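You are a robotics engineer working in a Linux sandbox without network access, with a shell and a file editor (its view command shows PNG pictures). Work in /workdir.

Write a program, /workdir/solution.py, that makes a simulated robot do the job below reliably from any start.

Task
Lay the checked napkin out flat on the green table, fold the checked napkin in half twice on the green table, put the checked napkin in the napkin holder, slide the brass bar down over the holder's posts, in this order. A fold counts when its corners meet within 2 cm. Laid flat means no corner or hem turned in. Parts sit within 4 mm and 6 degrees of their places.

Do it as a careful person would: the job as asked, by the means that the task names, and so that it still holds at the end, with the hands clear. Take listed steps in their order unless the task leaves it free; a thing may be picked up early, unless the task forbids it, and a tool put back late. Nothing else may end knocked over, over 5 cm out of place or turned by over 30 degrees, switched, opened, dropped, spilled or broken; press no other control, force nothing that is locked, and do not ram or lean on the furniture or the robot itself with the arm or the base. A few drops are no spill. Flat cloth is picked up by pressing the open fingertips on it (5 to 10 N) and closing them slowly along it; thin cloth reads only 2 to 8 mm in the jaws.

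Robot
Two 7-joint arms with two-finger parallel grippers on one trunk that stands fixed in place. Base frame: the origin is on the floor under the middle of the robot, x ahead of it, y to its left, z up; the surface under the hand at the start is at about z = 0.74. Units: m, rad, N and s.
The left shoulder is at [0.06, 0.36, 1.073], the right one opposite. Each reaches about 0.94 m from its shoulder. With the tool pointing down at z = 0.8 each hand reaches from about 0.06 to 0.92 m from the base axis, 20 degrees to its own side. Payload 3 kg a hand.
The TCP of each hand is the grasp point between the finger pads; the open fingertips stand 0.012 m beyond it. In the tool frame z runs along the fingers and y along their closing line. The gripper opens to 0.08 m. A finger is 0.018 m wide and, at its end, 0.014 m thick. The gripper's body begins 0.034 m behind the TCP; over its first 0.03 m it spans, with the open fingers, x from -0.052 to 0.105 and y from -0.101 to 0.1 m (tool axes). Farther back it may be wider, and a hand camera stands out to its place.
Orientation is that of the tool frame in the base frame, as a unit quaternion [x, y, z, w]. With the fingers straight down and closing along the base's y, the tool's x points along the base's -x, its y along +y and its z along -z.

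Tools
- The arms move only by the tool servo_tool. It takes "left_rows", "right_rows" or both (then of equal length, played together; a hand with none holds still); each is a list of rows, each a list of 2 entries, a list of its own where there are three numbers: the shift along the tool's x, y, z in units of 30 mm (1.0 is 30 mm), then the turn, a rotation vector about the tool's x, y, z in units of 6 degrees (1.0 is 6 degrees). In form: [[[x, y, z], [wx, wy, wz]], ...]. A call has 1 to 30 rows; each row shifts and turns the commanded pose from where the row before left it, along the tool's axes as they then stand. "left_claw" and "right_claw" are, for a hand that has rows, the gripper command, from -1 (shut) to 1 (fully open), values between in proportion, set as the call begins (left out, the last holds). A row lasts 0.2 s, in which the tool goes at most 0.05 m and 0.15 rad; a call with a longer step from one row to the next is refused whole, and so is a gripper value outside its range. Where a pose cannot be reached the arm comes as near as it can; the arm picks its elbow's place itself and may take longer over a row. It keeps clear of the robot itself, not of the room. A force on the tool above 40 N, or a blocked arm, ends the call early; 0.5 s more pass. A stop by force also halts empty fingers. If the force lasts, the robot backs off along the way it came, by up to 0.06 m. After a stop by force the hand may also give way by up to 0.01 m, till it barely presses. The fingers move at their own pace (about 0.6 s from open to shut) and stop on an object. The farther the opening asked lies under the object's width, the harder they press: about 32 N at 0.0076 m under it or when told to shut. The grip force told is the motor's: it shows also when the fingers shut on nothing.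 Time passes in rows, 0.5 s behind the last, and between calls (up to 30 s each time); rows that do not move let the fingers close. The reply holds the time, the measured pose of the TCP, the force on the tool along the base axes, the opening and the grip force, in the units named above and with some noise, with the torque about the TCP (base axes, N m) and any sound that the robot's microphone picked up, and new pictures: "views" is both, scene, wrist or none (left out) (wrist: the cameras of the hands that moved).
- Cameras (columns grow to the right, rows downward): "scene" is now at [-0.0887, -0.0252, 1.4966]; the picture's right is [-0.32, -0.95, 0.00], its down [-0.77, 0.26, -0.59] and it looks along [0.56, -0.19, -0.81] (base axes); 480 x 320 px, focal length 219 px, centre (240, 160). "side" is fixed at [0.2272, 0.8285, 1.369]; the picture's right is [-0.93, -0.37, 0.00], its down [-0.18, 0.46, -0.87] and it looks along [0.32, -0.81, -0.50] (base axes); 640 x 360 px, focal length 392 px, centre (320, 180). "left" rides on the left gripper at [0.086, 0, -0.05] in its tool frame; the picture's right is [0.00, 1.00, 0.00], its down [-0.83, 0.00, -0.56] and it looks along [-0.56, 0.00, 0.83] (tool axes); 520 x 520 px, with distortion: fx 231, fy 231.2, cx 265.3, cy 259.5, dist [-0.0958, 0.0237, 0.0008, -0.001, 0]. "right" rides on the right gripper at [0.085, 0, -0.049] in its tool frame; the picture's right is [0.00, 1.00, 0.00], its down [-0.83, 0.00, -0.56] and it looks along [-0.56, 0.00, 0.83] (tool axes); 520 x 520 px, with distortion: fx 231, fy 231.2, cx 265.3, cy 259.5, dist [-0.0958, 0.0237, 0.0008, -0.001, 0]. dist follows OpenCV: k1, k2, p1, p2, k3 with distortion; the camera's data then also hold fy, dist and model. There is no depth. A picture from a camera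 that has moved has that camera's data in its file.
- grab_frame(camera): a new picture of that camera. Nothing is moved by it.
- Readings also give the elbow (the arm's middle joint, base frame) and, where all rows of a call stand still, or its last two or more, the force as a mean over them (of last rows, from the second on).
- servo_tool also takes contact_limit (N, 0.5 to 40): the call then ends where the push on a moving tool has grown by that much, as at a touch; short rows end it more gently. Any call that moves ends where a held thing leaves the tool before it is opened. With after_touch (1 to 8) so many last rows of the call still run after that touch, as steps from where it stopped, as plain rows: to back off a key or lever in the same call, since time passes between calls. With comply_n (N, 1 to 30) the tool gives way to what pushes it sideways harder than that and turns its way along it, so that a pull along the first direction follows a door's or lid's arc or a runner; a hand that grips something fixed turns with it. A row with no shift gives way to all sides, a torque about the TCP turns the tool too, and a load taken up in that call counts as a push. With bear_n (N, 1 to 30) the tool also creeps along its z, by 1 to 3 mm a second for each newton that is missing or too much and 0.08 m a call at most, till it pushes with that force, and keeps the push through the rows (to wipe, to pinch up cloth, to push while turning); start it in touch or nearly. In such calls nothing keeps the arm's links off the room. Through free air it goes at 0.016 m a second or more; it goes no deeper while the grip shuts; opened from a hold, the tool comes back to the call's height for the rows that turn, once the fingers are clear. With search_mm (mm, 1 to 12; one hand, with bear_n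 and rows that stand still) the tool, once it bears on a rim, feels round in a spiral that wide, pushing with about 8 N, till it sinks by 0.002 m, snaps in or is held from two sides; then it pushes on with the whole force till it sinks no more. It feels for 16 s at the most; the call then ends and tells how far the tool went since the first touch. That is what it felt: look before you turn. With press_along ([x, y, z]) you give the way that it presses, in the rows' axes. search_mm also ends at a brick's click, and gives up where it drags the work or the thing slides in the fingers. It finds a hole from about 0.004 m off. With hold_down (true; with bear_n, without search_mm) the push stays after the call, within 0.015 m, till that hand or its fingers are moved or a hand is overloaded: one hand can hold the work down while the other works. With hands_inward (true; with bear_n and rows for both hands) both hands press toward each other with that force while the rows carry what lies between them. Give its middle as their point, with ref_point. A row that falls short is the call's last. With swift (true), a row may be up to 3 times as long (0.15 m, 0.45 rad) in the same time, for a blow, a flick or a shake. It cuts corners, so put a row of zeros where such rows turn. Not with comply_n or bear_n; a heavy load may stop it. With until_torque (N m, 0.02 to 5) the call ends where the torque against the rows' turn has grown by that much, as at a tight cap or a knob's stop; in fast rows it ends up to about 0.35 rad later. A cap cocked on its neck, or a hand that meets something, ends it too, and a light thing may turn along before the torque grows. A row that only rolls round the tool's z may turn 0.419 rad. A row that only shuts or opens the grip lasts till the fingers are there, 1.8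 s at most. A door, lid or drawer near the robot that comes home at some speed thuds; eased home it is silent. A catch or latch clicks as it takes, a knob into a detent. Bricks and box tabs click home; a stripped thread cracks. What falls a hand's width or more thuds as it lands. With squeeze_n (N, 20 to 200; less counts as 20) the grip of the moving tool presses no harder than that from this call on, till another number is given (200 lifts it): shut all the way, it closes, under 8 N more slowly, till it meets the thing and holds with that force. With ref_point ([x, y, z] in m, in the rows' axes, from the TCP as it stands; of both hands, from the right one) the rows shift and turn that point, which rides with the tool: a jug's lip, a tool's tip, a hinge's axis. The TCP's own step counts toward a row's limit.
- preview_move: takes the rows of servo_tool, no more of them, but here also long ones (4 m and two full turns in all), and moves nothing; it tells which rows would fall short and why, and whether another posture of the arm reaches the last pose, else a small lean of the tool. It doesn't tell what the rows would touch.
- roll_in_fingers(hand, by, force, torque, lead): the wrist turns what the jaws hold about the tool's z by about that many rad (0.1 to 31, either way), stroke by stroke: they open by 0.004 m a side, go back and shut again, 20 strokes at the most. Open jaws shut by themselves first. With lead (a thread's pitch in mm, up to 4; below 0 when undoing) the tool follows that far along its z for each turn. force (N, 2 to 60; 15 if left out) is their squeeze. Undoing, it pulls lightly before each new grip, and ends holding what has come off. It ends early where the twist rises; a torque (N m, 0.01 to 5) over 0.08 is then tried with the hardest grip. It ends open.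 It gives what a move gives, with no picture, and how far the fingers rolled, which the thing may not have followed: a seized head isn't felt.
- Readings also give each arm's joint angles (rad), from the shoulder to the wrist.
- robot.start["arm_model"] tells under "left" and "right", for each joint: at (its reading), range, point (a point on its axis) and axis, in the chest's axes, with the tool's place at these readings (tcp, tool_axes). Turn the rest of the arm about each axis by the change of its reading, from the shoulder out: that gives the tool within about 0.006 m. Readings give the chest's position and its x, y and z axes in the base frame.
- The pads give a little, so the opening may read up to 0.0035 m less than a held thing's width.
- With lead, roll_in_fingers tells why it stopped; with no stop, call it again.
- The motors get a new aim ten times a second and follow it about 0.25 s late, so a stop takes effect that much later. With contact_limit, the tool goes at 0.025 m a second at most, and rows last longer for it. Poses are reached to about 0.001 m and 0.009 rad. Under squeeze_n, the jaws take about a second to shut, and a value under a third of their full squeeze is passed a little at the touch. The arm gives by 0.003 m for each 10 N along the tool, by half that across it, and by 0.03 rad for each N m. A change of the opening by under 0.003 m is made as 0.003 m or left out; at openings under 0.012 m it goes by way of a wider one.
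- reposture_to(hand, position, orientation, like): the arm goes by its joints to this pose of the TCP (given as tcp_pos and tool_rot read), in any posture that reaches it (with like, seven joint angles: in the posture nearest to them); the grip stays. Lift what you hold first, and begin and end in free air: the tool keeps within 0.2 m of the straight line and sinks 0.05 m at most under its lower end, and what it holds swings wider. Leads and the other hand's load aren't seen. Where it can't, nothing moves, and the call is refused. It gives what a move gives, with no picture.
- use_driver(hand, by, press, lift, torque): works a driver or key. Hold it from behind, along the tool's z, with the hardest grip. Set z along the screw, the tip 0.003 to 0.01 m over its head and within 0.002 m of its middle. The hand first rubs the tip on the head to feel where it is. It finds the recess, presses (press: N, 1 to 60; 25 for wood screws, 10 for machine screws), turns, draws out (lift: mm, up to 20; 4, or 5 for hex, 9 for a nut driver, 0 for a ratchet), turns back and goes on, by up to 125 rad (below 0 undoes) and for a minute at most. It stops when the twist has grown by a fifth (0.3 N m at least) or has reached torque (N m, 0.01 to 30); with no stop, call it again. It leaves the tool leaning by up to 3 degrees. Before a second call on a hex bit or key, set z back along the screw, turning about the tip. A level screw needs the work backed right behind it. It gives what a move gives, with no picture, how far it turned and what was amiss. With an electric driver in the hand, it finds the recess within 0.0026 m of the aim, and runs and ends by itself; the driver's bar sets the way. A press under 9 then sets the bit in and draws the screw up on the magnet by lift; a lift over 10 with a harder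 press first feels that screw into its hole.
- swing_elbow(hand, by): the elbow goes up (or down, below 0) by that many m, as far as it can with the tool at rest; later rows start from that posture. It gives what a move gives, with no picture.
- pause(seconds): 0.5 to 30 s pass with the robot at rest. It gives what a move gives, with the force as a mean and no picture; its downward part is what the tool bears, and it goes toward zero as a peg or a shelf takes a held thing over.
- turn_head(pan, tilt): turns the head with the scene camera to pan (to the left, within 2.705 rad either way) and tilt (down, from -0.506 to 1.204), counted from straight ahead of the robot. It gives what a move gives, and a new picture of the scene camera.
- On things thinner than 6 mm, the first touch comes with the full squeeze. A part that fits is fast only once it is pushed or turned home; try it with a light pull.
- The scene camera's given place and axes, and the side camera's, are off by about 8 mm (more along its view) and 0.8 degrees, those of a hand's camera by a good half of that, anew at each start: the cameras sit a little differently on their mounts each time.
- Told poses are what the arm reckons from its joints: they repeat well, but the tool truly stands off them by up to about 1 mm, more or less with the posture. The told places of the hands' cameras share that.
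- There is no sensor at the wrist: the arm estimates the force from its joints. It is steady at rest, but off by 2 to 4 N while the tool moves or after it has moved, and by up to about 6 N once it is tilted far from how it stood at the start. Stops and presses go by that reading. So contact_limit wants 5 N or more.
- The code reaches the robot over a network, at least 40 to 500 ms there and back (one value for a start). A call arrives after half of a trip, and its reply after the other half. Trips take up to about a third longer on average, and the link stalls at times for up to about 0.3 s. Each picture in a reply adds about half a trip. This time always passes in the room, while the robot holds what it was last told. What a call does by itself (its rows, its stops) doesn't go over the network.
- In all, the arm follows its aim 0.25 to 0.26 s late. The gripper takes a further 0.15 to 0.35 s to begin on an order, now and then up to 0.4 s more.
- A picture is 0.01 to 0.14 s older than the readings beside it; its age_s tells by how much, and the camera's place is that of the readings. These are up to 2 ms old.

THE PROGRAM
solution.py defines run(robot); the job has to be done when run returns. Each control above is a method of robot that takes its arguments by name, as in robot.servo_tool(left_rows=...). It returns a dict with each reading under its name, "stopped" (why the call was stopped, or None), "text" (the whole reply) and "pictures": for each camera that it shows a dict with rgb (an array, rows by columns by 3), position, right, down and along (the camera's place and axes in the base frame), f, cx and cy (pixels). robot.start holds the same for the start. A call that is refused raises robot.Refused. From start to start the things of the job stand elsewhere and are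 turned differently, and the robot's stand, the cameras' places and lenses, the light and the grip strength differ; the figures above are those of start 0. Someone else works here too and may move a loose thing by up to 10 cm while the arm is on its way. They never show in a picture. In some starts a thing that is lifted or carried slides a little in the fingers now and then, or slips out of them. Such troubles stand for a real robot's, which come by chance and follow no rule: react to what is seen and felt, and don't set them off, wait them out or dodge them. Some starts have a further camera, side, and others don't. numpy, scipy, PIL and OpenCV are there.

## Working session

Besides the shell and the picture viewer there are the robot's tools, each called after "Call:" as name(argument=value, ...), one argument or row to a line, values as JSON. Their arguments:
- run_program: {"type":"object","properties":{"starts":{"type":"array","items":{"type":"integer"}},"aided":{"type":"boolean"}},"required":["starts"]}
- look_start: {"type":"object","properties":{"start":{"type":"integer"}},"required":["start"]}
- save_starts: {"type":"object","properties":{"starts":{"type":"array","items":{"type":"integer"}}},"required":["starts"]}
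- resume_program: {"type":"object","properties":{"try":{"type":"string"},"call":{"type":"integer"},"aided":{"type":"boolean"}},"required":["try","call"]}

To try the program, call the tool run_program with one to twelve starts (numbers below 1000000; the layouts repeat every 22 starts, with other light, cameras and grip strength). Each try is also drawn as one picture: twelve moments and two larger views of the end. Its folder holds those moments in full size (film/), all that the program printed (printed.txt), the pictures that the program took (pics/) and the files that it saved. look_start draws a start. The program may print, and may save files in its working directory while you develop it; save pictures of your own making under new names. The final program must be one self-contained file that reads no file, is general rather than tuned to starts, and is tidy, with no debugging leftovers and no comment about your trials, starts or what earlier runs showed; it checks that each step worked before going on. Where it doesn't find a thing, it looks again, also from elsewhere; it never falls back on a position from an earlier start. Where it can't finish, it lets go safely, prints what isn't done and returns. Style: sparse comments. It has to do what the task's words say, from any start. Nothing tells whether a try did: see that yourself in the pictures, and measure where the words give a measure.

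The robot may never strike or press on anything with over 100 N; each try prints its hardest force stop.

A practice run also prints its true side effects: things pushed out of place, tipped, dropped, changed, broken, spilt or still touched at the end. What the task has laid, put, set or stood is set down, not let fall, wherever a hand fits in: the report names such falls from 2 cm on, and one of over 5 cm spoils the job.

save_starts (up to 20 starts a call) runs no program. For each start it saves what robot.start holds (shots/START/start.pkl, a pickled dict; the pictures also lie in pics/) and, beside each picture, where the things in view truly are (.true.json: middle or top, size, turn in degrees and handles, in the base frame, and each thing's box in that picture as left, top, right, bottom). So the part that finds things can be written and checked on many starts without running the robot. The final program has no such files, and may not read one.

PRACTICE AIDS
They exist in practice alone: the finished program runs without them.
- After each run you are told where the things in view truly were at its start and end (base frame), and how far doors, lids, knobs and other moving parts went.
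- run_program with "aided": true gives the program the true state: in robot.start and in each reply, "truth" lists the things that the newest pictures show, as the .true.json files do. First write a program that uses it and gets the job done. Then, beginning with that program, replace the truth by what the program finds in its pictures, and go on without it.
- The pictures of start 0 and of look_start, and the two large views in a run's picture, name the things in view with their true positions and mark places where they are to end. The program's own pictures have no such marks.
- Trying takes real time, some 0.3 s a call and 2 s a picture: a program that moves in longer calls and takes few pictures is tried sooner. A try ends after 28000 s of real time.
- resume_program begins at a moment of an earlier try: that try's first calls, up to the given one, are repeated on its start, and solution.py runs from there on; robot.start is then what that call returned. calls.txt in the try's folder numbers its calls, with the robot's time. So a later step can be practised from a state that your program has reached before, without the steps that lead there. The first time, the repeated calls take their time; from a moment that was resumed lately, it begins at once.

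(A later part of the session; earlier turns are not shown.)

```bash
cd /workdir/runs; cat > ../sheet.py <<'E'
import sys,glob,cv2,numpy as np
# sheet.py prefix size [maxcols] [skip]
pre,size=sys.argv[1],int(sys.argv[2]); mc=int(sys.argv[3]) if len(sys.argv)>3 else 8; skip=int(sys.argv[4]) if len(sys.argv)>4 else 0
rows=[]
for d in sorted(glob.glob('/workdir/runs/'+pre+'*')):
    fs=sorted(glob.glob(d+'/d[0-9]*.png'))[skip:]
    for k in range(0,max(len(fs),1),mc):
        row=np.zeros((size,size*mc,3),np.uint8)
        for i,f in enumerate(fs[k:k+mc]):
            im=cv2.imread(f); s=size/max(im.shape[:2]); im=cv2.resize(im,None,fx=s,fy=s,interpolation=cv2.INTER_AREA)[:size,:size]
            cv2.putText(im,d.split('start')[-1]+':'+f.split('/')[-1][1:-4],(2,12),0,.42,(0,255,255),1); row[:im.shape[0],i*size:i*size+im.shape[1]]=im
        rows.append(row)
cv2.imwrite('/workdir/v/a.png',np.vstack(rows))
E
python3 ../sheet.py 007 200 7; grep -E '!!' 007*/log.txt | cut -c5-220 | head -30; for d in 007*; do echo $d $(grep -oE '^(TRAIL|SPREAD|FETCHED)' $d/log.txt); done
```

```text
start14/log.txt:   !! 52 servo_tool 140.4 stopped in row 7 (left hand): the held thing left the tool; the commanded pose is now the measured one
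start18/log.txt:   !! 13 servo_tool 40.3 right hand out of reach, approached as far as the arm can: row 5 (row 5: joint 7 at its end (1 is at the shoulder); short by 0.007 m and 0.07 rad)
start18/log.txt:   !! 15 servo_tool 42.0 right hand out of reach, approached as far as the arm can: row 2 (row 2: joint 7 at its end (1 is at the shoulder); short by 0.012 m and 0.14 rad)
start18/log.txt:   !! 17 servo_tool 43.7 right hand out of reach, approached as far as the arm can: row 2 (row 2: joint 7 at its end (1 is at the shoulder); short by 0.016 m and 0.14 rad)
start18/log.txt:   !! 19 servo_tool 45.8 right hand out of reach, approached as far as the arm can: row 2 (row 2: joint 7 at its end (1 is at the shoulder); short by 0.001 m and 0.14 rad)
start18/log.txt:   !! 20 servo_tool 46.8 right hand out of reach, approached as far as the arm can: row 1 (row 1: joint 7 at its end (1 is at the shoulder); short by 0.006 m and 0.14 rad)
start18/log.txt:   !! 26 servo_tool 55.8 right hand out of reach, approached as far as the arm can: row 2 (row 2: joint 2, 7 at its end (1 is at the shoulder); short by 0.007 m and 0.122 rad)
start18/log.txt:   !! 28 servo_tool 57.5 right hand out of reach, approached as far as the arm can: row 2 (row 2: joint 2, 7 at its end (1 is at the shoulder); short by 0.009 m and 0.122 rad)
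start18/log.txt:   !! 30 servo_tool 59.3 right hand out of reach, approached as far as the arm can: row 2 (row 2: joint 2, 7 at its end (1 is at the shoulder); short by 0.012 m and 0.122 rad)
start18/log.txt:   !! 32 servo_tool 61.6 right hand out of reach, approached as far as the arm can: row 2 (row 2: joint 2, 7 at its end (1 is at the shoulder); short by 0.004 m and 0.14 rad)
start18/log.txt:   !! 33 servo_tool 62.7 right hand out of reach, approached as far as the arm can: row 1 (row 1: joint 2, 7 at its end (1 is at the shoulder); short by 0.009 m and 0.14 rad)
start18/log.txt:   !! 39 servo_tool 71.8 right hand out of reach, approached as far as the arm can: row 2 (row 2: joint 2, 7 at its end (1 is at the shoulder); short by 0.005 m and 0.122 rad)
start18/log.txt:   !! 41 servo_tool 73.6 right hand out of reach, approached as far as the arm can: row 2 (row 2: joint 2, 7 at its end (1 is at the shoulder); short by 0.01 m and 0.14 rad)
start18/log.txt:   !! 43 servo_tool 75.3 right hand out of reach, approached as far as the arm can: row 2 (row 2: joint 2, 7 at its end (1 is at the shoulder); short by 0.012 m and 0.14 rad)
start18/log.txt:   !! 45 servo_tool 77.3 right hand out of reach, approached as far as the arm can: row 2 (row 2: joint 2, 7 at its end (1 is at the shoulder); short by 0.007 m and 0.14 rad)
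start18/log.txt:   !! 46 servo_tool 78.4 right hand out of reach, approached as far as the arm can: row 1 (row 1: joint 2, 7 at its end (1 is at the shoulder); short by 0.012 m and 0.14 rad)
start18/log.txt:   !! 52 servo_tool 87.4 right hand out of reach, approached as far as the arm can: row 2 (row 2: joint 2, 7 at its end (1 is at the shoulder); short by 0.007 m and 0.122 rad)
start18/log.txt:   !! 54 servo_tool 89.1 right hand out of reach, approached as far as the arm can: row 2 (row 2: joint 2, 7 at its end (1 is at the shoulder); short by 0.008 m and 0.14 rad)
start18/log.txt:   !! 56 servo_tool 90.8 right hand out of reach, approached as far as the arm can: row 2 (row 2: joint 2, 7 at its end (1 is at the shoulder); short by 0.009 m and 0.14 rad)
start18/log.txt:   !! 58 servo_tool 93.3 right hand out of reach, approached as far as the arm can: row 2 (row 2: joint 2, 7 at its end (1 is at the shoulder); short by 0.009 m and 0.14 rad)
start18/log.txt:   !! 59 servo_tool 94.3 right hand out of reach, approached as far as the arm can: row 1 (row 1: joint 2, 7 at its end (1 is at the shoulder); short by 0.014 m and 0.14 rad)
start18/log.txt:   !! 65 servo_tool 103.4 right hand out of reach, approached as far as the arm can: row 2 (row 2: joint 2, 7 at its end (1 is at the shoulder); short by 0.008 m and 0.122 rad)
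start18/log.txt:   !! 67 servo_tool 105.1 right hand out of reach, approached as far as the arm can: row 2 (row 2: joint 2, 7 at its end (1 is at the shoulder); short by 0.009 m and 0.14 rad)
start18/log.txt:   !! 69 servo_tool 106.8 right hand out of reach, approached as far as the arm can: row 2 (row 2: joint 2, 7 at its end (1 is at the shoulder); short by 0.008 m and 0.14 rad)
start18/log.txt:   !! 71 servo_tool 109.1 right hand out of reach, approached as far as the arm can: row 2 (row 2: joint 2, 7 at its end (1 is at the shoulder); short by 0.013 m and 0.14 rad)
start18/log.txt:   !! 72 servo_tool 110.1 right hand out of reach, approached as far as the arm can: row 1 (row 1: joint 2, 7 at its end (1 is at the shoulder); short by 0.018 m and 0.14 rad)
start18/log.txt:   !! 78 servo_tool 118.8 right hand out of reach, approached as far as the arm can: row 2 (row 2: joint 7 at its end (1 is at the shoulder); short by 0.012 m and 0.14 rad)
start18/log.txt:   !! 80 servo_tool 120.4 right hand out of reach, approached as far as the arm can: row 2 (row 2: joint 7 at its end (1 is at the shoulder); short by 0.011 m and 0.14 rad)
start18/log.txt:   !! 82 servo_tool 122.1 right hand out of reach, approached as far as the arm can: row 2 (row 2: joint 7 at its end (1 is at the shoulder); short by 0.009 m and 0.14 rad)
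start18/log.txt:   !! 84 servo_tool 124.2 right hand out of reach, approached as far as the arm can: row 2 (row 2: joint 7 at its end (1 is at the shoulder); short by 0.015 m and 0.14 rad)
007_start14 TRAIL TRAIL SPREAD SPREAD SPREAD TRAIL TRAIL
007_start18 TRAIL TRAIL TRAIL TRAIL TRAIL TRAIL TRAIL
007_start2 TRAIL TRAIL TRAIL TRAIL TRAIL SPREAD TRAIL
007_start3 TRAIL TRAIL TRAIL SPREAD SPREAD TRAIL TRAIL
007_start5 TRAIL TRAIL TRAIL TRAIL TRAIL TRAIL TRAIL
007_start9 TRAIL TRAIL TRAIL TRAIL TRAIL TRAIL TRAIL
```

View /workdir/v/a.png

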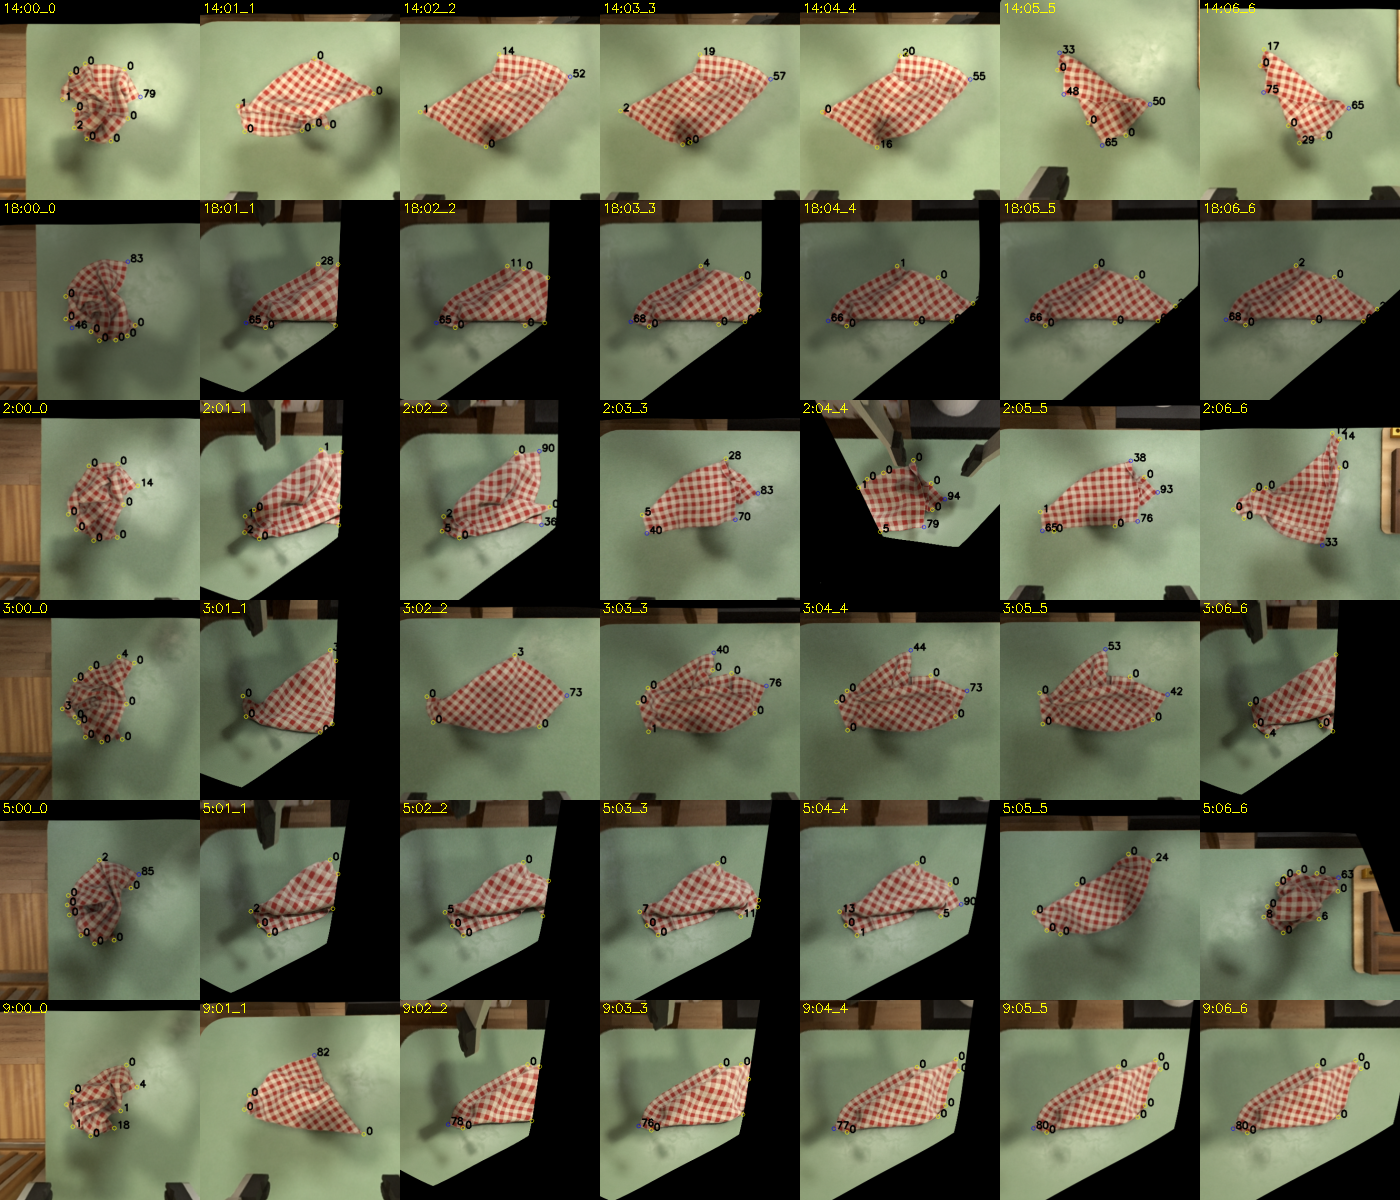

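```bash
cd /workdir; ls; cat mk.sh; wc -l src/*; cat src/base.py src/vis.py
```

```text
__pycache__
dev.py
mk.sh
mo.py
mont.py
pics
runs
sheet.py
shots
solution.py
src
start0
sum.py
t1.py
t2.py
t3.py
t4.py
v
cd /workdir; cat src/base.py src/vis.py src/shape.py src/hands.py src/xlib.py src/job.py $(for n in "$@"; do echo src/$n.py; done) > solution.py; python3 -m py_compile solution.py; date
  123 src/base.py
   21 src/e1.py
   27 src/e2.py
   44 src/e3.py
   36 src/e4.py
    2 src/e5.py
   35 src/hands.py
  204 src/job.py
   69 src/shape.py
  110 src/vis.py
   36 src/xlib.py
  707 total
import numpy as np
import cv2
from scipy import ndimage, optimize
from scipy.spatial.transform import Rotation as Rot

HANDS = ("left", "right")
SHOULDER = {"left": np.array([0.06, 0.36]), "right": np.array([0.06, -0.36])}
WRIST_MIDDLE = {"left": -45.0, "right": 45.0}
DOWN = Rot.from_quat([0, 1, 0, 0])
UP = np.array([0, 0, 1.0])


def unit(v):
    return np.asarray(v, float) / max(np.linalg.norm(v), 1e-9)


def norm(v):
    return float(np.linalg.norm(v))


def heading(v):
    return float(np.degrees(np.arctan2(v[1], v[0])))


def towards(degrees):
    return np.array([np.cos(np.radians(degrees)), np.sin(np.radians(degrees))])


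def wrap(degrees, period=360):
    return (degrees + period / 2) % period - period / 2


def xyz(xy, z):
    return np.array([xy[0], xy[1], z], float)


def tool(yaw=0.0, lean=(0, 0)):
    """Fingers down and turned by yaw, then their tips leant along the level vector lean (degrees)."""
    return Rot.from_rotvec([lean[1], -lean[0], 0], degrees=True) * Rot.from_euler("z", yaw, degrees=True) * DOWN


def yaw_lean(rot):
    z = rot.apply(UP)
    lean = unit(z[:2]) * np.degrees(np.arccos(np.clip(-z[2], -1, 1)))
    upright = Rot.from_rotvec([-lean[1], lean[0], 0], degrees=True) * rot
    return heading(-upright.apply([1, 0, 0])), lean


def wrist_yaw(hand, xy, yaw):
    """The value of yaw, modulo 360, that lies within the last joint's travel at this place."""
    middle = heading(xy[:2] - SHOULDER[hand]) + WRIST_MIDDLE[hand]
    return middle + wrap(yaw - middle)


class Bot:
    def __init__(self, robot):
        self.robot = robot
        self.s = dict(robot.start)

    def call(self, name, **args):
        reply = getattr(self.robot, name)(**args)
        self.s.update(reply)
        return reply

    def pos(self, hand):
        return np.array(self.s[hand + "_tcp_pos"], float)

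    def rot(self, hand):
        return Rot.from_quat(self.s[hand + "_tool_rot"])

    def gap(self, hand):
        return self.s[hand + "_finger_gap"]

    def force(self, hand):
        return np.array(self.s[hand + "_contact_force"], float)

    def rows(self, hand, poses):
        p, r = self.pos(hand), self.rot(hand)
        rows = []
        for q, s in poses:
            shift, turn = r.inv().apply(q - p), (r.inv() * s).as_rotvec()
            shift, turn = shift * min(1, 0.0495 / max(norm(shift), 1e-9)), turn * min(1, 0.148 / max(norm(turn), 1e-9))
            rows.append([(shift / 0.03).tolist(), (turn / np.radians(6)).tolist()])
            p, r = p + r.apply(shift), r * Rot.from_rotvec(turn)
        return rows

    def move(self, goals, step=0.045, turn=8.0, **args):
        """Takes each hand through its list of (position, rotation); None keeps what was before."""
        legs = {}
        for hand, way in goals.items():
            p, r = self.pos(hand), self.rot(hand)
            legs[hand] = []
            for q, s in way if isinstance(way, list) else [way]:
                q, s = p if q is None else np.array(q, float), r if s is None else s
                (yaw0, lean0), (yaw1, lean1) = yaw_lean(r), yaw_lean(s)
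                spin = wrap(yaw1 - yaw0)
                if abs(spin) > 30:
                    spin = wrist_yaw(hand, q, yaw1) - wrist_yaw(hand, p, yaw0)
                legs[hand].append((np.r_[p, yaw0, lean0], np.r_[q - p, spin, lean1 - lean0]))
                p, r = q, s
        paths = {hand: [] for hand in goals}
        for leg in zip(*legs.values()):
            n = int(np.ceil(max(max(norm(d[:3]) / step, norm(d[3:]) / turn, 1) for _, d in leg)))
            for hand, (a, d) in zip(goals, leg):
                paths[hand] += [(v[:3], tool(v[3], v[4:])) for v in a + np.outer(np.arange(1, n + 1) / n, d)]
        for i in range(0, len(paths[hand]), 30):
            reply = self.call("servo_tool", **{h + "_rows": self.rows(h, p[i:i + 30]) for h, p in paths.items()}, **args)
            if reply["stopped"]:
                break
        return reply

    def still(self, hands, n=1, **args):
        return self.call("servo_tool", **{h + "_rows": [[[0, 0, 0], [0, 0, 0]]] * n for h in hands}, **args)

    def view(self, camera):
        pic = self.call("grab_frame", camera=camera)["pictures"][camera]
        if camera in HANDS:
            return View(pic, self.pos(camera), self.rot(camera), self.gap(camera))
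        return View(pic)


def claws(hands, opening):
    return {hand + "_claw": float(np.clip(opening / 0.04 - 1, -1, 1)) for hand in hands}


class View:
    """A picture with its camera's place; 'blind' marks the pixels that the own gripper hides."""

    def __init__(self, pic, tcp=None, rot=None, gap=0.08):
        self.rgb = np.ascontiguousarray(pic["rgb"])
        self.p = np.array(pic["position"], float)
        self.R = Rot.from_matrix(np.array([pic["right"], pic["down"], pic["along"]], float).T).as_matrix()
        self.K = np.array([[pic["f"], 0, pic["cx"]], [0, pic.get("fy", pic["f"]), pic["cy"]], [0, 0, 1.0]])
        self.dist = np.array(pic.get("dist", np.zeros(5)), float)
        self.blind = np.zeros(self.rgb.shape[:2], np.uint8)
        if tcp is not None:
            g = gap / 2
            parts = [[(x, s * y, z) for x in (-0.016, 0.016) for y, z in shape] for s in (-1, 1) for shape in (
                [(g - 0.008, 0.018), (g + 0.02, 0.018), (g - 0.008, -0.02), (g + 0.028, -0.02)],
                [(g - 0.002, -0.01), (g + 0.026, -0.005), (g + 0.005, -0.05), (g + 0.05, -0.05)])]
            for part in parts:
                uv = self.project(tcp + rot.apply(part))[0]
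                cv2.fillConvexPoly(self.blind, cv2.convexHull(uv.round().astype(np.int32)), 1)
            self.blind[int(self.project(tcp + rot.apply([0.02, 0, -0.025]))[0][1]):] = 1

    def project(self, points):
        c = (np.asarray(points) - self.p) @ self.R
        z = np.maximum(c[..., 2], 1e-4)
        x, y = c[..., 0] / z, c[..., 1] / z
        r2 = np.minimum(x * x + y * y, 4.0)
        k1, k2, p1, p2, k3 = self.dist
        k = 1 + r2 * (k1 + r2 * (k2 + r2 * k3))
        u = x * k + 2 * p1 * x * y + p2 * (r2 + 2 * x * x)
        v = y * k + 2 * p2 * x * y + p1 * (r2 + 2 * y * y)
        uv = np.stack([self.K[0, 0] * u + self.K[0, 2], self.K[1, 1] * v + self.K[1, 2]], -1)
        return np.clip(uv, -2000, 2000), (c[..., 2] > 0.005) & (r2 < 4.0)

    def rays(self, uv):
        xy = cv2.undistortPointsIter(np.reshape(uv, (-1, 1, 2)).astype(float), self.K, self.dist, None, None,
                                     (cv2.TERM_CRITERIA_COUNT, 20, 0))[:, 0]
        d = np.c_[xy, np.ones(len(xy))] @ self.R.T
        return d / np.linalg.norm(d, axis=1, keepdims=True)

    def sample(self, points):
        uv, ahead = self.project(points)
        uv = uv.astype(np.float32)
        rgb = cv2.remap(self.rgb.astype(np.float32), uv, None, cv2.INTER_LINEAR)
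        blind = cv2.remap(self.blind, uv, None, cv2.INTER_NEAREST, borderMode=cv2.BORDER_CONSTANT, borderValue=1)
        return rgb, ahead & (blind == 0)


class Grid:
    """A level raster; rows run along x and columns along y."""

    def __init__(self, centre, size, res):
        self.res = res
        self.shape = tuple(int(s / res) for s in np.broadcast_to(size, 2))
        self.origin = np.array(centre[:2], float) - res * (np.array(self.shape) - 1) / 2
        self.xy = self.origin + res * np.stack(np.indices(self.shape), -1)

    def at(self, z):
        return np.dstack([self.xy, np.full(self.shape, z)])

    def world(self, col_row):
        return self.origin + self.res * np.asarray(col_row, float)[..., ::-1]

    def pixel(self, xy):
        return ((np.asarray(xy)[..., :2] - self.origin) / self.res)[..., ::-1]


def disc(radius):
    return cv2.getStructuringElement(cv2.MORPH_ELLIPSE, (2 * int(radius) + 1,) * 2)


def grow(mask, radius):
    return cv2.dilate(mask.astype(np.uint8), disc(radius)) > 0


def shrink(mask, radius):
    return cv2.erode(mask.astype(np.uint8), disc(radius)) > 0


def hues(rgb):
    rgb = np.asarray(rgb, np.float32) + 3
    return np.log(rgb[..., 0] / rgb[..., 1]), np.log(rgb[..., 2] / rgb[..., 1])


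def table_hue(view):
    red, blue = hues(cv2.blur(view.rgb, (5, 5)))
    green = (red < -0.06) & (blue < -0.02) & (view.blind == 0) & (view.rgb[..., 1] > 30)
    if green.sum() < 500:
        return -0.18, -0.25
    return np.median(red[green]), np.median(blue[green])


def cloth_mask(view, grid, z):
    """The napkin's silhouette on a level raster, and the cells of the raster that the view covers."""
    rgb, seen = view.sample(grid.at(z))
    red0, blue0 = table_hue(view)
    red, blue = hues(cv2.GaussianBlur(rgb, (0, 0), 0.0008 / grid.res))
    red, blue = red - red0, blue - blue0
    checks = seen & (red > 0.65) & (blue > 0.1 - 0.2 * red) & (rgb[..., 0] > 30)
    checks = grow(shrink(checks, 0.002 / grid.res + 0.5), 0.002 / grid.res + 0.5)
    wood = cv2.blur(blue, (5, 5)) < -0.12 - 0.1 * red
    near = grow(checks, 0.03 / grid.res)
    body = shrink(grow(checks, 0.02 / grid.res), 0.02 / grid.res)
    mask = seen & near & (red > 0.14) & (body | ~wood)
    mask = grow(shrink(mask, 1), 1)
    labels, n = ndimage.label(mask)
    if not (checks & mask).any():
        return np.zeros_like(mask), seen
    best = np.argmax(np.bincount(labels[checks & mask]))
    return ndimage.binary_fill_holes(labels == best), seen
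```

```bash
cd /workdir; cat src/shape.py src/hands.py src/job.py src/xlib.py src/e5.py
```

```text
SIDE = 0.33


class Outline:
    """The napkin's silhouette as a closed line (anticlockwise, 2 mm steps), with the run of its checks."""

    def __init__(self, view, centre, z, size=(0.7, 0.9)):
        self.grid = grid = Grid(centre, size, 0.0015)
        self.mask, seen = cloth_mask(view, grid, z)
        self.area = self.mask.sum() * grid.res ** 2
        self.found = self.area > 0.002
        if not self.found:
            return
        seen[[0, -1]] = seen[:, [0, -1]] = False
        self.whole = not (grow(self.mask, 2) & ~seen).any()
        self.centre = grid.xy[self.mask].mean(0)
        self.rgb = view.sample(grid.at(z))[0]
        line = max(cv2.findContours(self.mask.astype(np.uint8), cv2.RETR_EXTERNAL, cv2.CHAIN_APPROX_NONE)[0], key=len)
        line = ndimage.gaussian_filter1d(grid.world(line[:, 0]), 1.0, axis=0, mode="wrap")
        if cross(line, np.roll(line, -1, 0)).sum() < 0:
            line = line[::-1]
        line = np.vstack([line, line[:1]])
        run = np.r_[0, np.cumsum(np.linalg.norm(np.diff(line, axis=0), axis=1))]
        self.line = np.stack([np.interp(np.arange(0, run[-1], 0.002), run, c) for c in line.T], 1)
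        self.depth = cv2.distanceTransform(self.mask.astype(np.uint8), cv2.DIST_L2, 5) * grid.res
        self.stripes = np.sqrt(np.maximum(hues(self.rgb)[0] - table_hue(view)[0] - 0.15, 0))
        xx, xy, yy = (ndimage.gaussian_filter(self.stripes, 2, order=order) for order in ((2, 0), (1, 1), (0, 2)))
        weave = (xx - yy + 2j * xy) ** 2 * (self.depth > 0.007)
        self.weave = ndimage.gaussian_filter(weave, 7) / (ndimage.gaussian_filter(np.abs(weave), 7) + 1e-12)

    def read(self, image, xy):
        col, row = np.moveaxis(self.grid.pixel(xy), -1, 0)
        return ndimage.map_coordinates(image, [np.atleast_1d(row), np.atleast_1d(col)], order=1)

    def askew(self, xy, direction):
        """The angle between a direction and the checks at these places, in degrees."""
        return abs(wrap(np.degrees(np.angle(self.read(self.weave, xy).mean())) / 4 - heading(direction), 90))

    def tips(self):
        """The convex vertices; 'score' tells how much each looks like one of the napkin's own corners."""
        line, n = self.line, len(self.line)
        back, ahead = np.roll(line, 11, 0) - line, np.roll(line, -11, 0) - line
        angle = np.degrees(np.arctan2(cross(ahead, back), (ahead * back).sum(1))) % 360
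        tips = []
        for i in np.flatnonzero((angle <= ndimage.minimum_filter1d(angle, 19, mode="wrap")) & (angle < 158)):
            arms = [line[(i + s * np.arange(3, 19)) % n] for s in (1, -1)]
            (p, a, bend_a), (q, b, bend_b) = fit_line(arms[0]), fit_line(arms[1])
            opening = np.degrees(np.arctan2(cross(a, b), a @ b)) % 360
            at = p + a * cross(q - p, b) / cross(a, b) if 40 < opening < 140 else line[i]
            blunt = norm(at - line[i])
            at = at if blunt < 0.008 else line[i]
            inward = towards(heading(a) + opening / 2)
            skew = np.hypot(self.askew(at + 0.025 * a + 0.012 * inward, a), self.askew(at + 0.025 * b + 0.012 * inward, b))
            cost = ((opening - 90) / 20) ** 2 + (skew / 20) ** 2 + (blunt / 0.009) ** 2 + ((bend_a + bend_b) / 0.005) ** 2
            tips.append(dict(at=at, index=i, ahead=a, back=b, inward=inward, opening=opening, score=np.exp(-cost)))
        return tips


def cross(a, b):
    return a[..., 0] * b[..., 1] - a[..., 1] * b[..., 0]


def fit_line(points):
    middle = points.mean(0)
    along = np.linalg.svd(points - middle, full_matrices=False)[2][0]
    along = along if along @ (points[-1] - points[0]) > 0 else -along
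    return middle, along, np.std(cross(points - middle, along))


def reach_lean(hand, p):
    """How far the fingers must lean outward (or, below 0, inward) for the wrist to stay within the arm's span."""
    r = norm(p[:2] - SHOULDER[hand])
    for degrees in sorted(range(-30, 51), key=abs):
        s, c = np.sin(np.radians(degrees)), np.cos(np.radians(degrees))
        if 0.245 < np.hypot(r - 0.207 * s - 0.088 * c, p[2] + 0.207 * c - 0.088 * s - 1.073) < 0.688:
            return degrees
    return None


def facing(hand, p, closing):
    """The tool's yaw that closes the jaws as nearly along this heading as the arm comfortably can at p."""
    out = heading(p[:2] - SHOULDER[hand])
    if hand == "right":
        return out + 105 + wrap(closing - 90 - out - 105, 180)
    yaw = out - 150 + wrap(closing - 90 - out + 150, 180)
    return float(np.clip(yaw, out - 186, out - (150 if reach_lean(hand, p) else 60)))


def stance(hand, p, yaw):
    """The rotation at p with this yaw, leaning about the closing line as far as the reach asks for."""
    out = unit(p[:2] - SHOULDER[hand])
    lean = reach_lean(hand, p)
    share = out @ towards(yaw)
    if abs(share) < 0.6:
        return tool(yaw, out * (45 if lean is None else lean))
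    return tool(yaw, towards(yaw) * np.clip((45 if lean is None else lean) / share, -45, 45))


def tip_at(xy, z, rot):
    """The TCP's place when the middle of the fingertips' lowest edge is at this place."""
    along, side = rot.apply(UP), rot.apply([1, 0, 0])
    return xyz(xy, z) - 0.012 * along + UP * 0.009 * abs(side[2])


class Failed(Exception):
    pass


class Job:
    def __init__(self, robot):
        self.bot = Bot(robot)
        self.table_z = 0.74

    def find_layout(self):
        board = np.array(thing(self.bot, 'slim maple board')['centre'])
        self.holder = board[:2] + [0.037, 0]
        self.front = board[0] - 0.19
        self.end = board[1] - 0.86
        self.angle = 20.0
        self.near = self.holder + [0.145, -0.185] - SIDE * towards(self.angle)
        self.last_seen = np.array(thing(self.bot, 'checked napkin')['centre'])[:2]

    def travel(self, goals, height=0.13, **args):
        """Up, across and down to the goals."""
        ways = {}
        for hand, (p, rot) in goals.items():
            here = self.bot.pos(hand)
            top = self.table_z + height
            ways[hand] = [(xyz(here, max(here[2], top)), None), (xyz(p, max(p[2], top)), rot), (p, rot)]
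        return self.bot.move(ways, **args)

    def park_left(self):
        p = xyz(self.holder + [-0.03, 0.06], self.table_z + 0.27)
        if norm(self.bot.pos("left") - p) > 0.01:
            self.travel({"left": (p, tool(-200))})
        joints = self.bot.s["left_joint angles"]
        if abs(joints[2]) > 0.5:
            self.bot.call("reposture_to", hand="left", position=p.tolist(), orientation=tool(-200).as_quat().tolist(),
                          like=[0.7, 0.1, 0, 2.0, 0, 1.0, -2.8])

    def look(self, xy, height=0.38, yaw=0.0):
        rot = tool(yaw, -16 * towards(yaw))
        self.travel({"right": (xyz(xy, self.table_z + height) - rot.apply([0.086, 0, -0.05]), rot)}, right_claw=1)
        return self.bot.view("right")

    def survey(self):
        self.park_left()
        for height in (0.38, 0.42, 0.5):
            xy = np.clip(self.last_seen, [0.36, -0.8], [0.68, 0.1])
            shape = Outline(self.look(xy, height), xy, self.table_z + 0.002)
            if shape.found:
                self.last_seen = shape.centre
                if shape.whole:
                    break
        corners(self.bot)
        return shape

    def clear_of_holder(self, p, rot):
        points = [xyz(self.holder + [x, y], self.table_z + z) for x, y, z in
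                  [(0, s * 0.119, h) for s in (-1, 1) for h in (0.05, 0.08)]
                  + [(x, s * 0.125, 0.04) for s in (-1, 1) for x in np.linspace(-0.113, 0.113, 7)]]
        x, y, z = rot.inv().apply(points - p).T
        body = (z < -0.026) & (((abs(x) < 0.06) & (abs(y) < 0.11)) | ((x > 0) & (x < 0.12) & (abs(y) < 0.045)))
        fingers = (abs(x) < 0.02) & (abs(y) < 0.06)
        return not (body | fingers).any()

    def grip(self, hand, xy, closing):
        """The fingertips' place and the rotation for a pinch on the table, or None if the hand can't get there."""
        p = xyz(xy, self.table_z + 0.012)
        lean = reach_lean(hand, p)
        if lean is None or lean > 24 or xy[0] < self.front + 0.02:
            return None
        rot = stance(hand, p, facing(hand, p, closing))
        if abs(rot.apply([0, 1, 0])[2]) > 0.03 or not self.clear_of_holder(p, rot):
            return None
        return np.array(xy), rot

    def pinch(self, grips, opening=0.04, press=7):
        bot = self.bot
        ways = {}
        for hand, (xy, rot) in grips.items():
            low = tip_at(xy, self.table_z + 0.06, rot)
            ways[hand] = (low, stance(hand, low, yaw_lean(rot)[0]))
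        self.travel(ways, **claws(grips, opening))
        bot.move({hand: (tip_at(xy, self.table_z + 0.006, rot), rot) for hand, (xy, rot) in grips.items()}, step=0.02)
        bot.still(grips, 3, bear_n=press); st(bot, 'bear')
        bot.still(grips, 1, bear_n=press, squeeze_n=40, **claws(grips, 0)); st(bot, 'shut')
        bot.move({hand: (bot.pos(hand) + 0.02 * UP, None) for hand in grips}, step=0.01); st(bot, 'lift')
        return all(bot.gap(hand) > 0.0008 for hand in grips)

    def let_go(self, hands, opening=0.05, away=(0, 0)):
        bot = self.bot
        bot.still(hands, 1, **claws(hands, opening))
        bot.move({hand: [(bot.pos(hand) + xyz(0.01 * np.array(away), 0.01), None), (bot.pos(hand) + xyz(0.02 * np.array(away), 0.05), None)]
                  for hand in hands}, step=0.02)

    def trail(self, tip):
        """Lifts the napkin by one tip and lays it down with its lowest corner trailing toward the left hand."""
        bot = self.bot
        grip = self.grip("right", tip["at"] + 0.032 * tip["inward"], heading(tip["inward"]))
        if not self.pinch({"right": grip}):
            return self.let_go(["right"])
        way = towards(-75)
        tail = self.near + [0.08, 0.01]
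        rot = tool(15 + wrap(yaw_lean(grip[1])[0] + heading(-way) - heading(tip["inward"]) - 15))
        bot.move({"right": [(bot.pos("right") + 0.2 * UP, None), (xyz(tail - 0.08 * way, self.table_z + 0.5), rot)]})
        bot.move({"right": [(xyz(tail + s * way, self.table_z + z), rot)
                            for s, z in ((-0.05, 0.42), (0.28, 0.08), (0.38, 0.03), (0.43, 0.015))]}, step=0.035); st(bot, 'trail')
        self.let_go(["right"], away=way)
        self.last_seen = tail + 0.21 * way

    def pairs(self, shape, tips):
        """Ways to hold the napkin in two hands, from one of its corners along a hem; the best comes first."""
        found = []
        line = shape.line
        for tip in tips:
            if tip["score"] < 0.3:
                continue
            for sense, hem, other in ((1, tip["ahead"], tip["back"]), (-1, tip["back"], tip["ahead"])):
                ends = [(t["at"], t["score"] * np.exp(-(wrap(heading(t["back" if sense > 0 else "ahead"]) - heading(-hem)) / 30) ** 2))
                        for t in tips] + [(p, 0) for p in line[::8]]
                for end, score in ends:
                    span, along = norm(end - tip["at"]), unit(end - tip["at"])
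                    off = sense * wrap(heading(along) - heading(hem))
                    if not (0.25 < span < SIDE + 0.015 and -25 < off < 42):
                        continue
                    inward = towards(heading(along) + sense * 90)
                    first = tip["at"] + 0.016 * hem + 0.028 * other
                    second = end - 0.016 * along + 0.028 * inward
                    if shape.read(shape.depth, second)[0] < 0.006:
                        continue
                    cost = abs(off) / 20 + (SIDE - min(span, SIDE)) / 0.08 - tip["score"] - 1.5 * score * (span > 0.29)
                    holds = [(first, heading(other)), (second, heading(inward))]
                    for left, right in (holds, holds[::-1]):
                        if abs(wrap(heading(right[0] - left[0]) + 78)) < 48:
                            found.append(dict(cost=cost, left=left, right=right, span=span, full=score > 0.3 and span > 0.29,
                                              off=max(off, 0) * (1 if left[0] is first else -0.3),
                                              body=np.sign(cross(right[0] - left[0], inward))))
        for pair in found:
            pair["grips"] = {hand: self.grip(hand, *pair[hand]) for hand in HANDS}
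        return sorted(found, key=lambda pair: pair["cost"])

    def spread(self, pair):
        """Lifts the napkin with both hands and lays it down toward the robot."""
        bot = self.bot
        if not self.pinch(pair["grips"]):
            return self.let_go(HANDS)
        chord = bot.pos("right")[:2] - bot.pos("left")[:2]
        angle = self.angle + np.clip(pair["off"], -10, 15)
        u, w = towards(angle), towards(angle - 90)
        ways = {hand: [(bot.pos(hand) + 0.12 * UP, None)] for hand in HANDS}
        for s, z in ((0.42, 0.42), (0.39, 0.32), (0.12, 0.06), (0.04, 0.025), (0.0, 0.003)):
            for hand, side in zip(HANDS, (0, norm(chord))):
                xy = self.near + (s + 0.02) * u + (0.016 + side) * w
                p = xyz(xy, self.table_z + z + 0.012)
                yaw = yaw_lean(bot.rot(hand))[0] + wrap(angle - 90 - heading(chord))
                rot = stance(hand, p, facing(hand, p, yaw + 90) if hand == "left" else yaw)
                ways[hand].append((tip_at(xy, self.table_z + z, rot), rot))
        bot.move({hand: way[:2] for hand, way in ways.items()}); st(bot, 'hang')
        bot.move({hand: way[2:] for hand, way in ways.items()}, step=0.035); st(bot, 'laid')
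        self.let_go(HANDS, away=-u)
        self.last_seen = self.near + SIDE / 2 * (u + w)

    def fetch(self, shape, pair):
        """Draws a corner over the table into the left hand's reach."""
        bot = self.bot
        xy, closing = pair["left"]
        out = unit(xy - pair["right"][0])
        for s in np.arange(0.02, 0.25, 0.01):
            goals = [xy + s * towards(heading(out) + turn) for turn in (0, -15, 15, -30, 30)]
            goals = [g for g in goals if reach_lean("left", xyz(g, self.table_z + 0.012)) is not None
                     and reach_lean("left", xyz(g, self.table_z + 0.012)) < 12 and self.grip("left", g, closing)
                     and self.grip("right", g, closing) and (g[1] < self.holder[1] - 0.185 or g[0] > self.holder[0] + 0.16)]
            if goals:
                break
        else:
            return False
        grip = self.grip("right", xy, closing)
        if not grip:
            return False
        if self.pinch({"right": grip}):
            bot.move({"right": [(xyz(goals[0], self.table_z + 0.025), None), (tip_at(goals[0], self.table_z + 0.003, grip[1]), None)]}, step=0.02)
            self.last_seen = shape.centre + goals[0] - xy
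        self.let_go(["right"])
        return True

    def flatten(self):
        for attempt in range(7):
            shape = self.survey()
            tips = shape.tips()
            log('SURVEY', attempt, 'area %.3f' % (shape.area / SIDE ** 2), [(t['at'], round(t['score'], 2)) for t in tips])
            draw(shape, tips, attempt)
            if shape.area > 0.93 * SIDE ** 2 and sum(t["score"] > 0.5 for t in tips) == 4:
                return shape
            pairs = [p for p in self.pairs(shape, tips) if p["grips"]["right"]]
            ready = [p for p in pairs if p["grips"]["left"]]
            if pairs and (not ready or pairs[0]["cost"] < ready[0]["cost"] - 1) and pairs[0]["full"] and self.fetch(shape, pairs[0]):
                log('FETCHED')
            elif ready:
                log('SPREAD', {k: v for k, v in ready[0].items() if k != 'grips'})
                self.spread(ready[0])
            else:
                tips = [t for t in tips if self.grip("right", t["at"] + 0.032 * t["inward"], heading(t["inward"]))]
                tip = max(tips, key=lambda t: t["score"] + 3 * norm(t["at"] - shape.centre))
                log('TRAIL', tip['at'])
                self.trail(tip)

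import time
np.set_printoptions(precision=3,suppress=True,linewidth=250,legacy='1.25')
T0=time.time()
LOG=open('log.txt','w')
def log(*a):
    print(*a,file=LOG,flush=True)
TRUTH={}
def thing(b,name):
    for t in b.s.get('truth',[]): TRUTH[t['name']]=t
    return TRUTH.get(name)
def st(b,tag):
    log(tag,'t%.0f'%b.s['t'],*[f"| {h[0]} {b.pos(h)} Fz{b.force(h)[2]} g{b.gap(h)} {b.s[h+'_grip_force']} q3,7={b.s[h+'_joint angles'][2]:.1f},{b.s[h+'_joint angles'][6]:.1f}" for h in HANDS])
def corners(b):
    l=[t for t in b.s.get('truth',[]) if t['name']=='checked napkin']
    if l:
        n=l[0]; log('     K call',NCALL[0],'real %.0f'%(time.time()-T0),n['own_corners'],n['lies_open'],'top',n['top_z'],{k:v for k,v in n.items() if k not in('name','centre','corners','top_z','own_corners','lies_open','box')} or '')
        return np.array(n['own_corners'])
_call=Bot.call
NCALL=[0]
def _logged(self,name,**a):
    r=_call(self,name,**a); NCALL[0]+=1
    extra=[l for l in r['text'].split('\n') if not l.startswith(('t:','left_','right_','chest','head','left joints allow','right joints allow','stops so far'))]
    if extra and name!='grab_frame': log('   !!',NCALL[0],name,r['t'],' / '.join(extra)[:300])
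    return r
Bot.call=_logged
NPIC=[0]
def draw(o,tips=(),tag='',extra=()):
    im=o.rgb.astype(np.uint8).copy()
    for t in tips:
        c=tuple(o.grid.pixel(t['at']).round().astype(int).tolist())
        cv2.circle(im,c,4,(0,0,255) if t['score']>.3 else (255,255,0),1); cv2.putText(im,'%.0f'%(100*t['score']),(c[0]+5,c[1]),0,.6,(0,0,0),2)
    for p in extra: cv2.drawMarker(im,tuple(o.grid.pixel(p).round().astype(int).tolist()),(0,255,255),0,9,1)
    r,c=o.grid.pixel(o.centre)[::-1]
    im=cv2.getRectSubPix(im,(380,380),(float(c),float(r)))
    cv2.imwrite('d%02d_%s.png'%(NPIC[0],tag),im[:,:,::-1]); NPIC[0]+=1
def run(robot):
    j=Job(robot); j.find_layout(); j.flatten()
```

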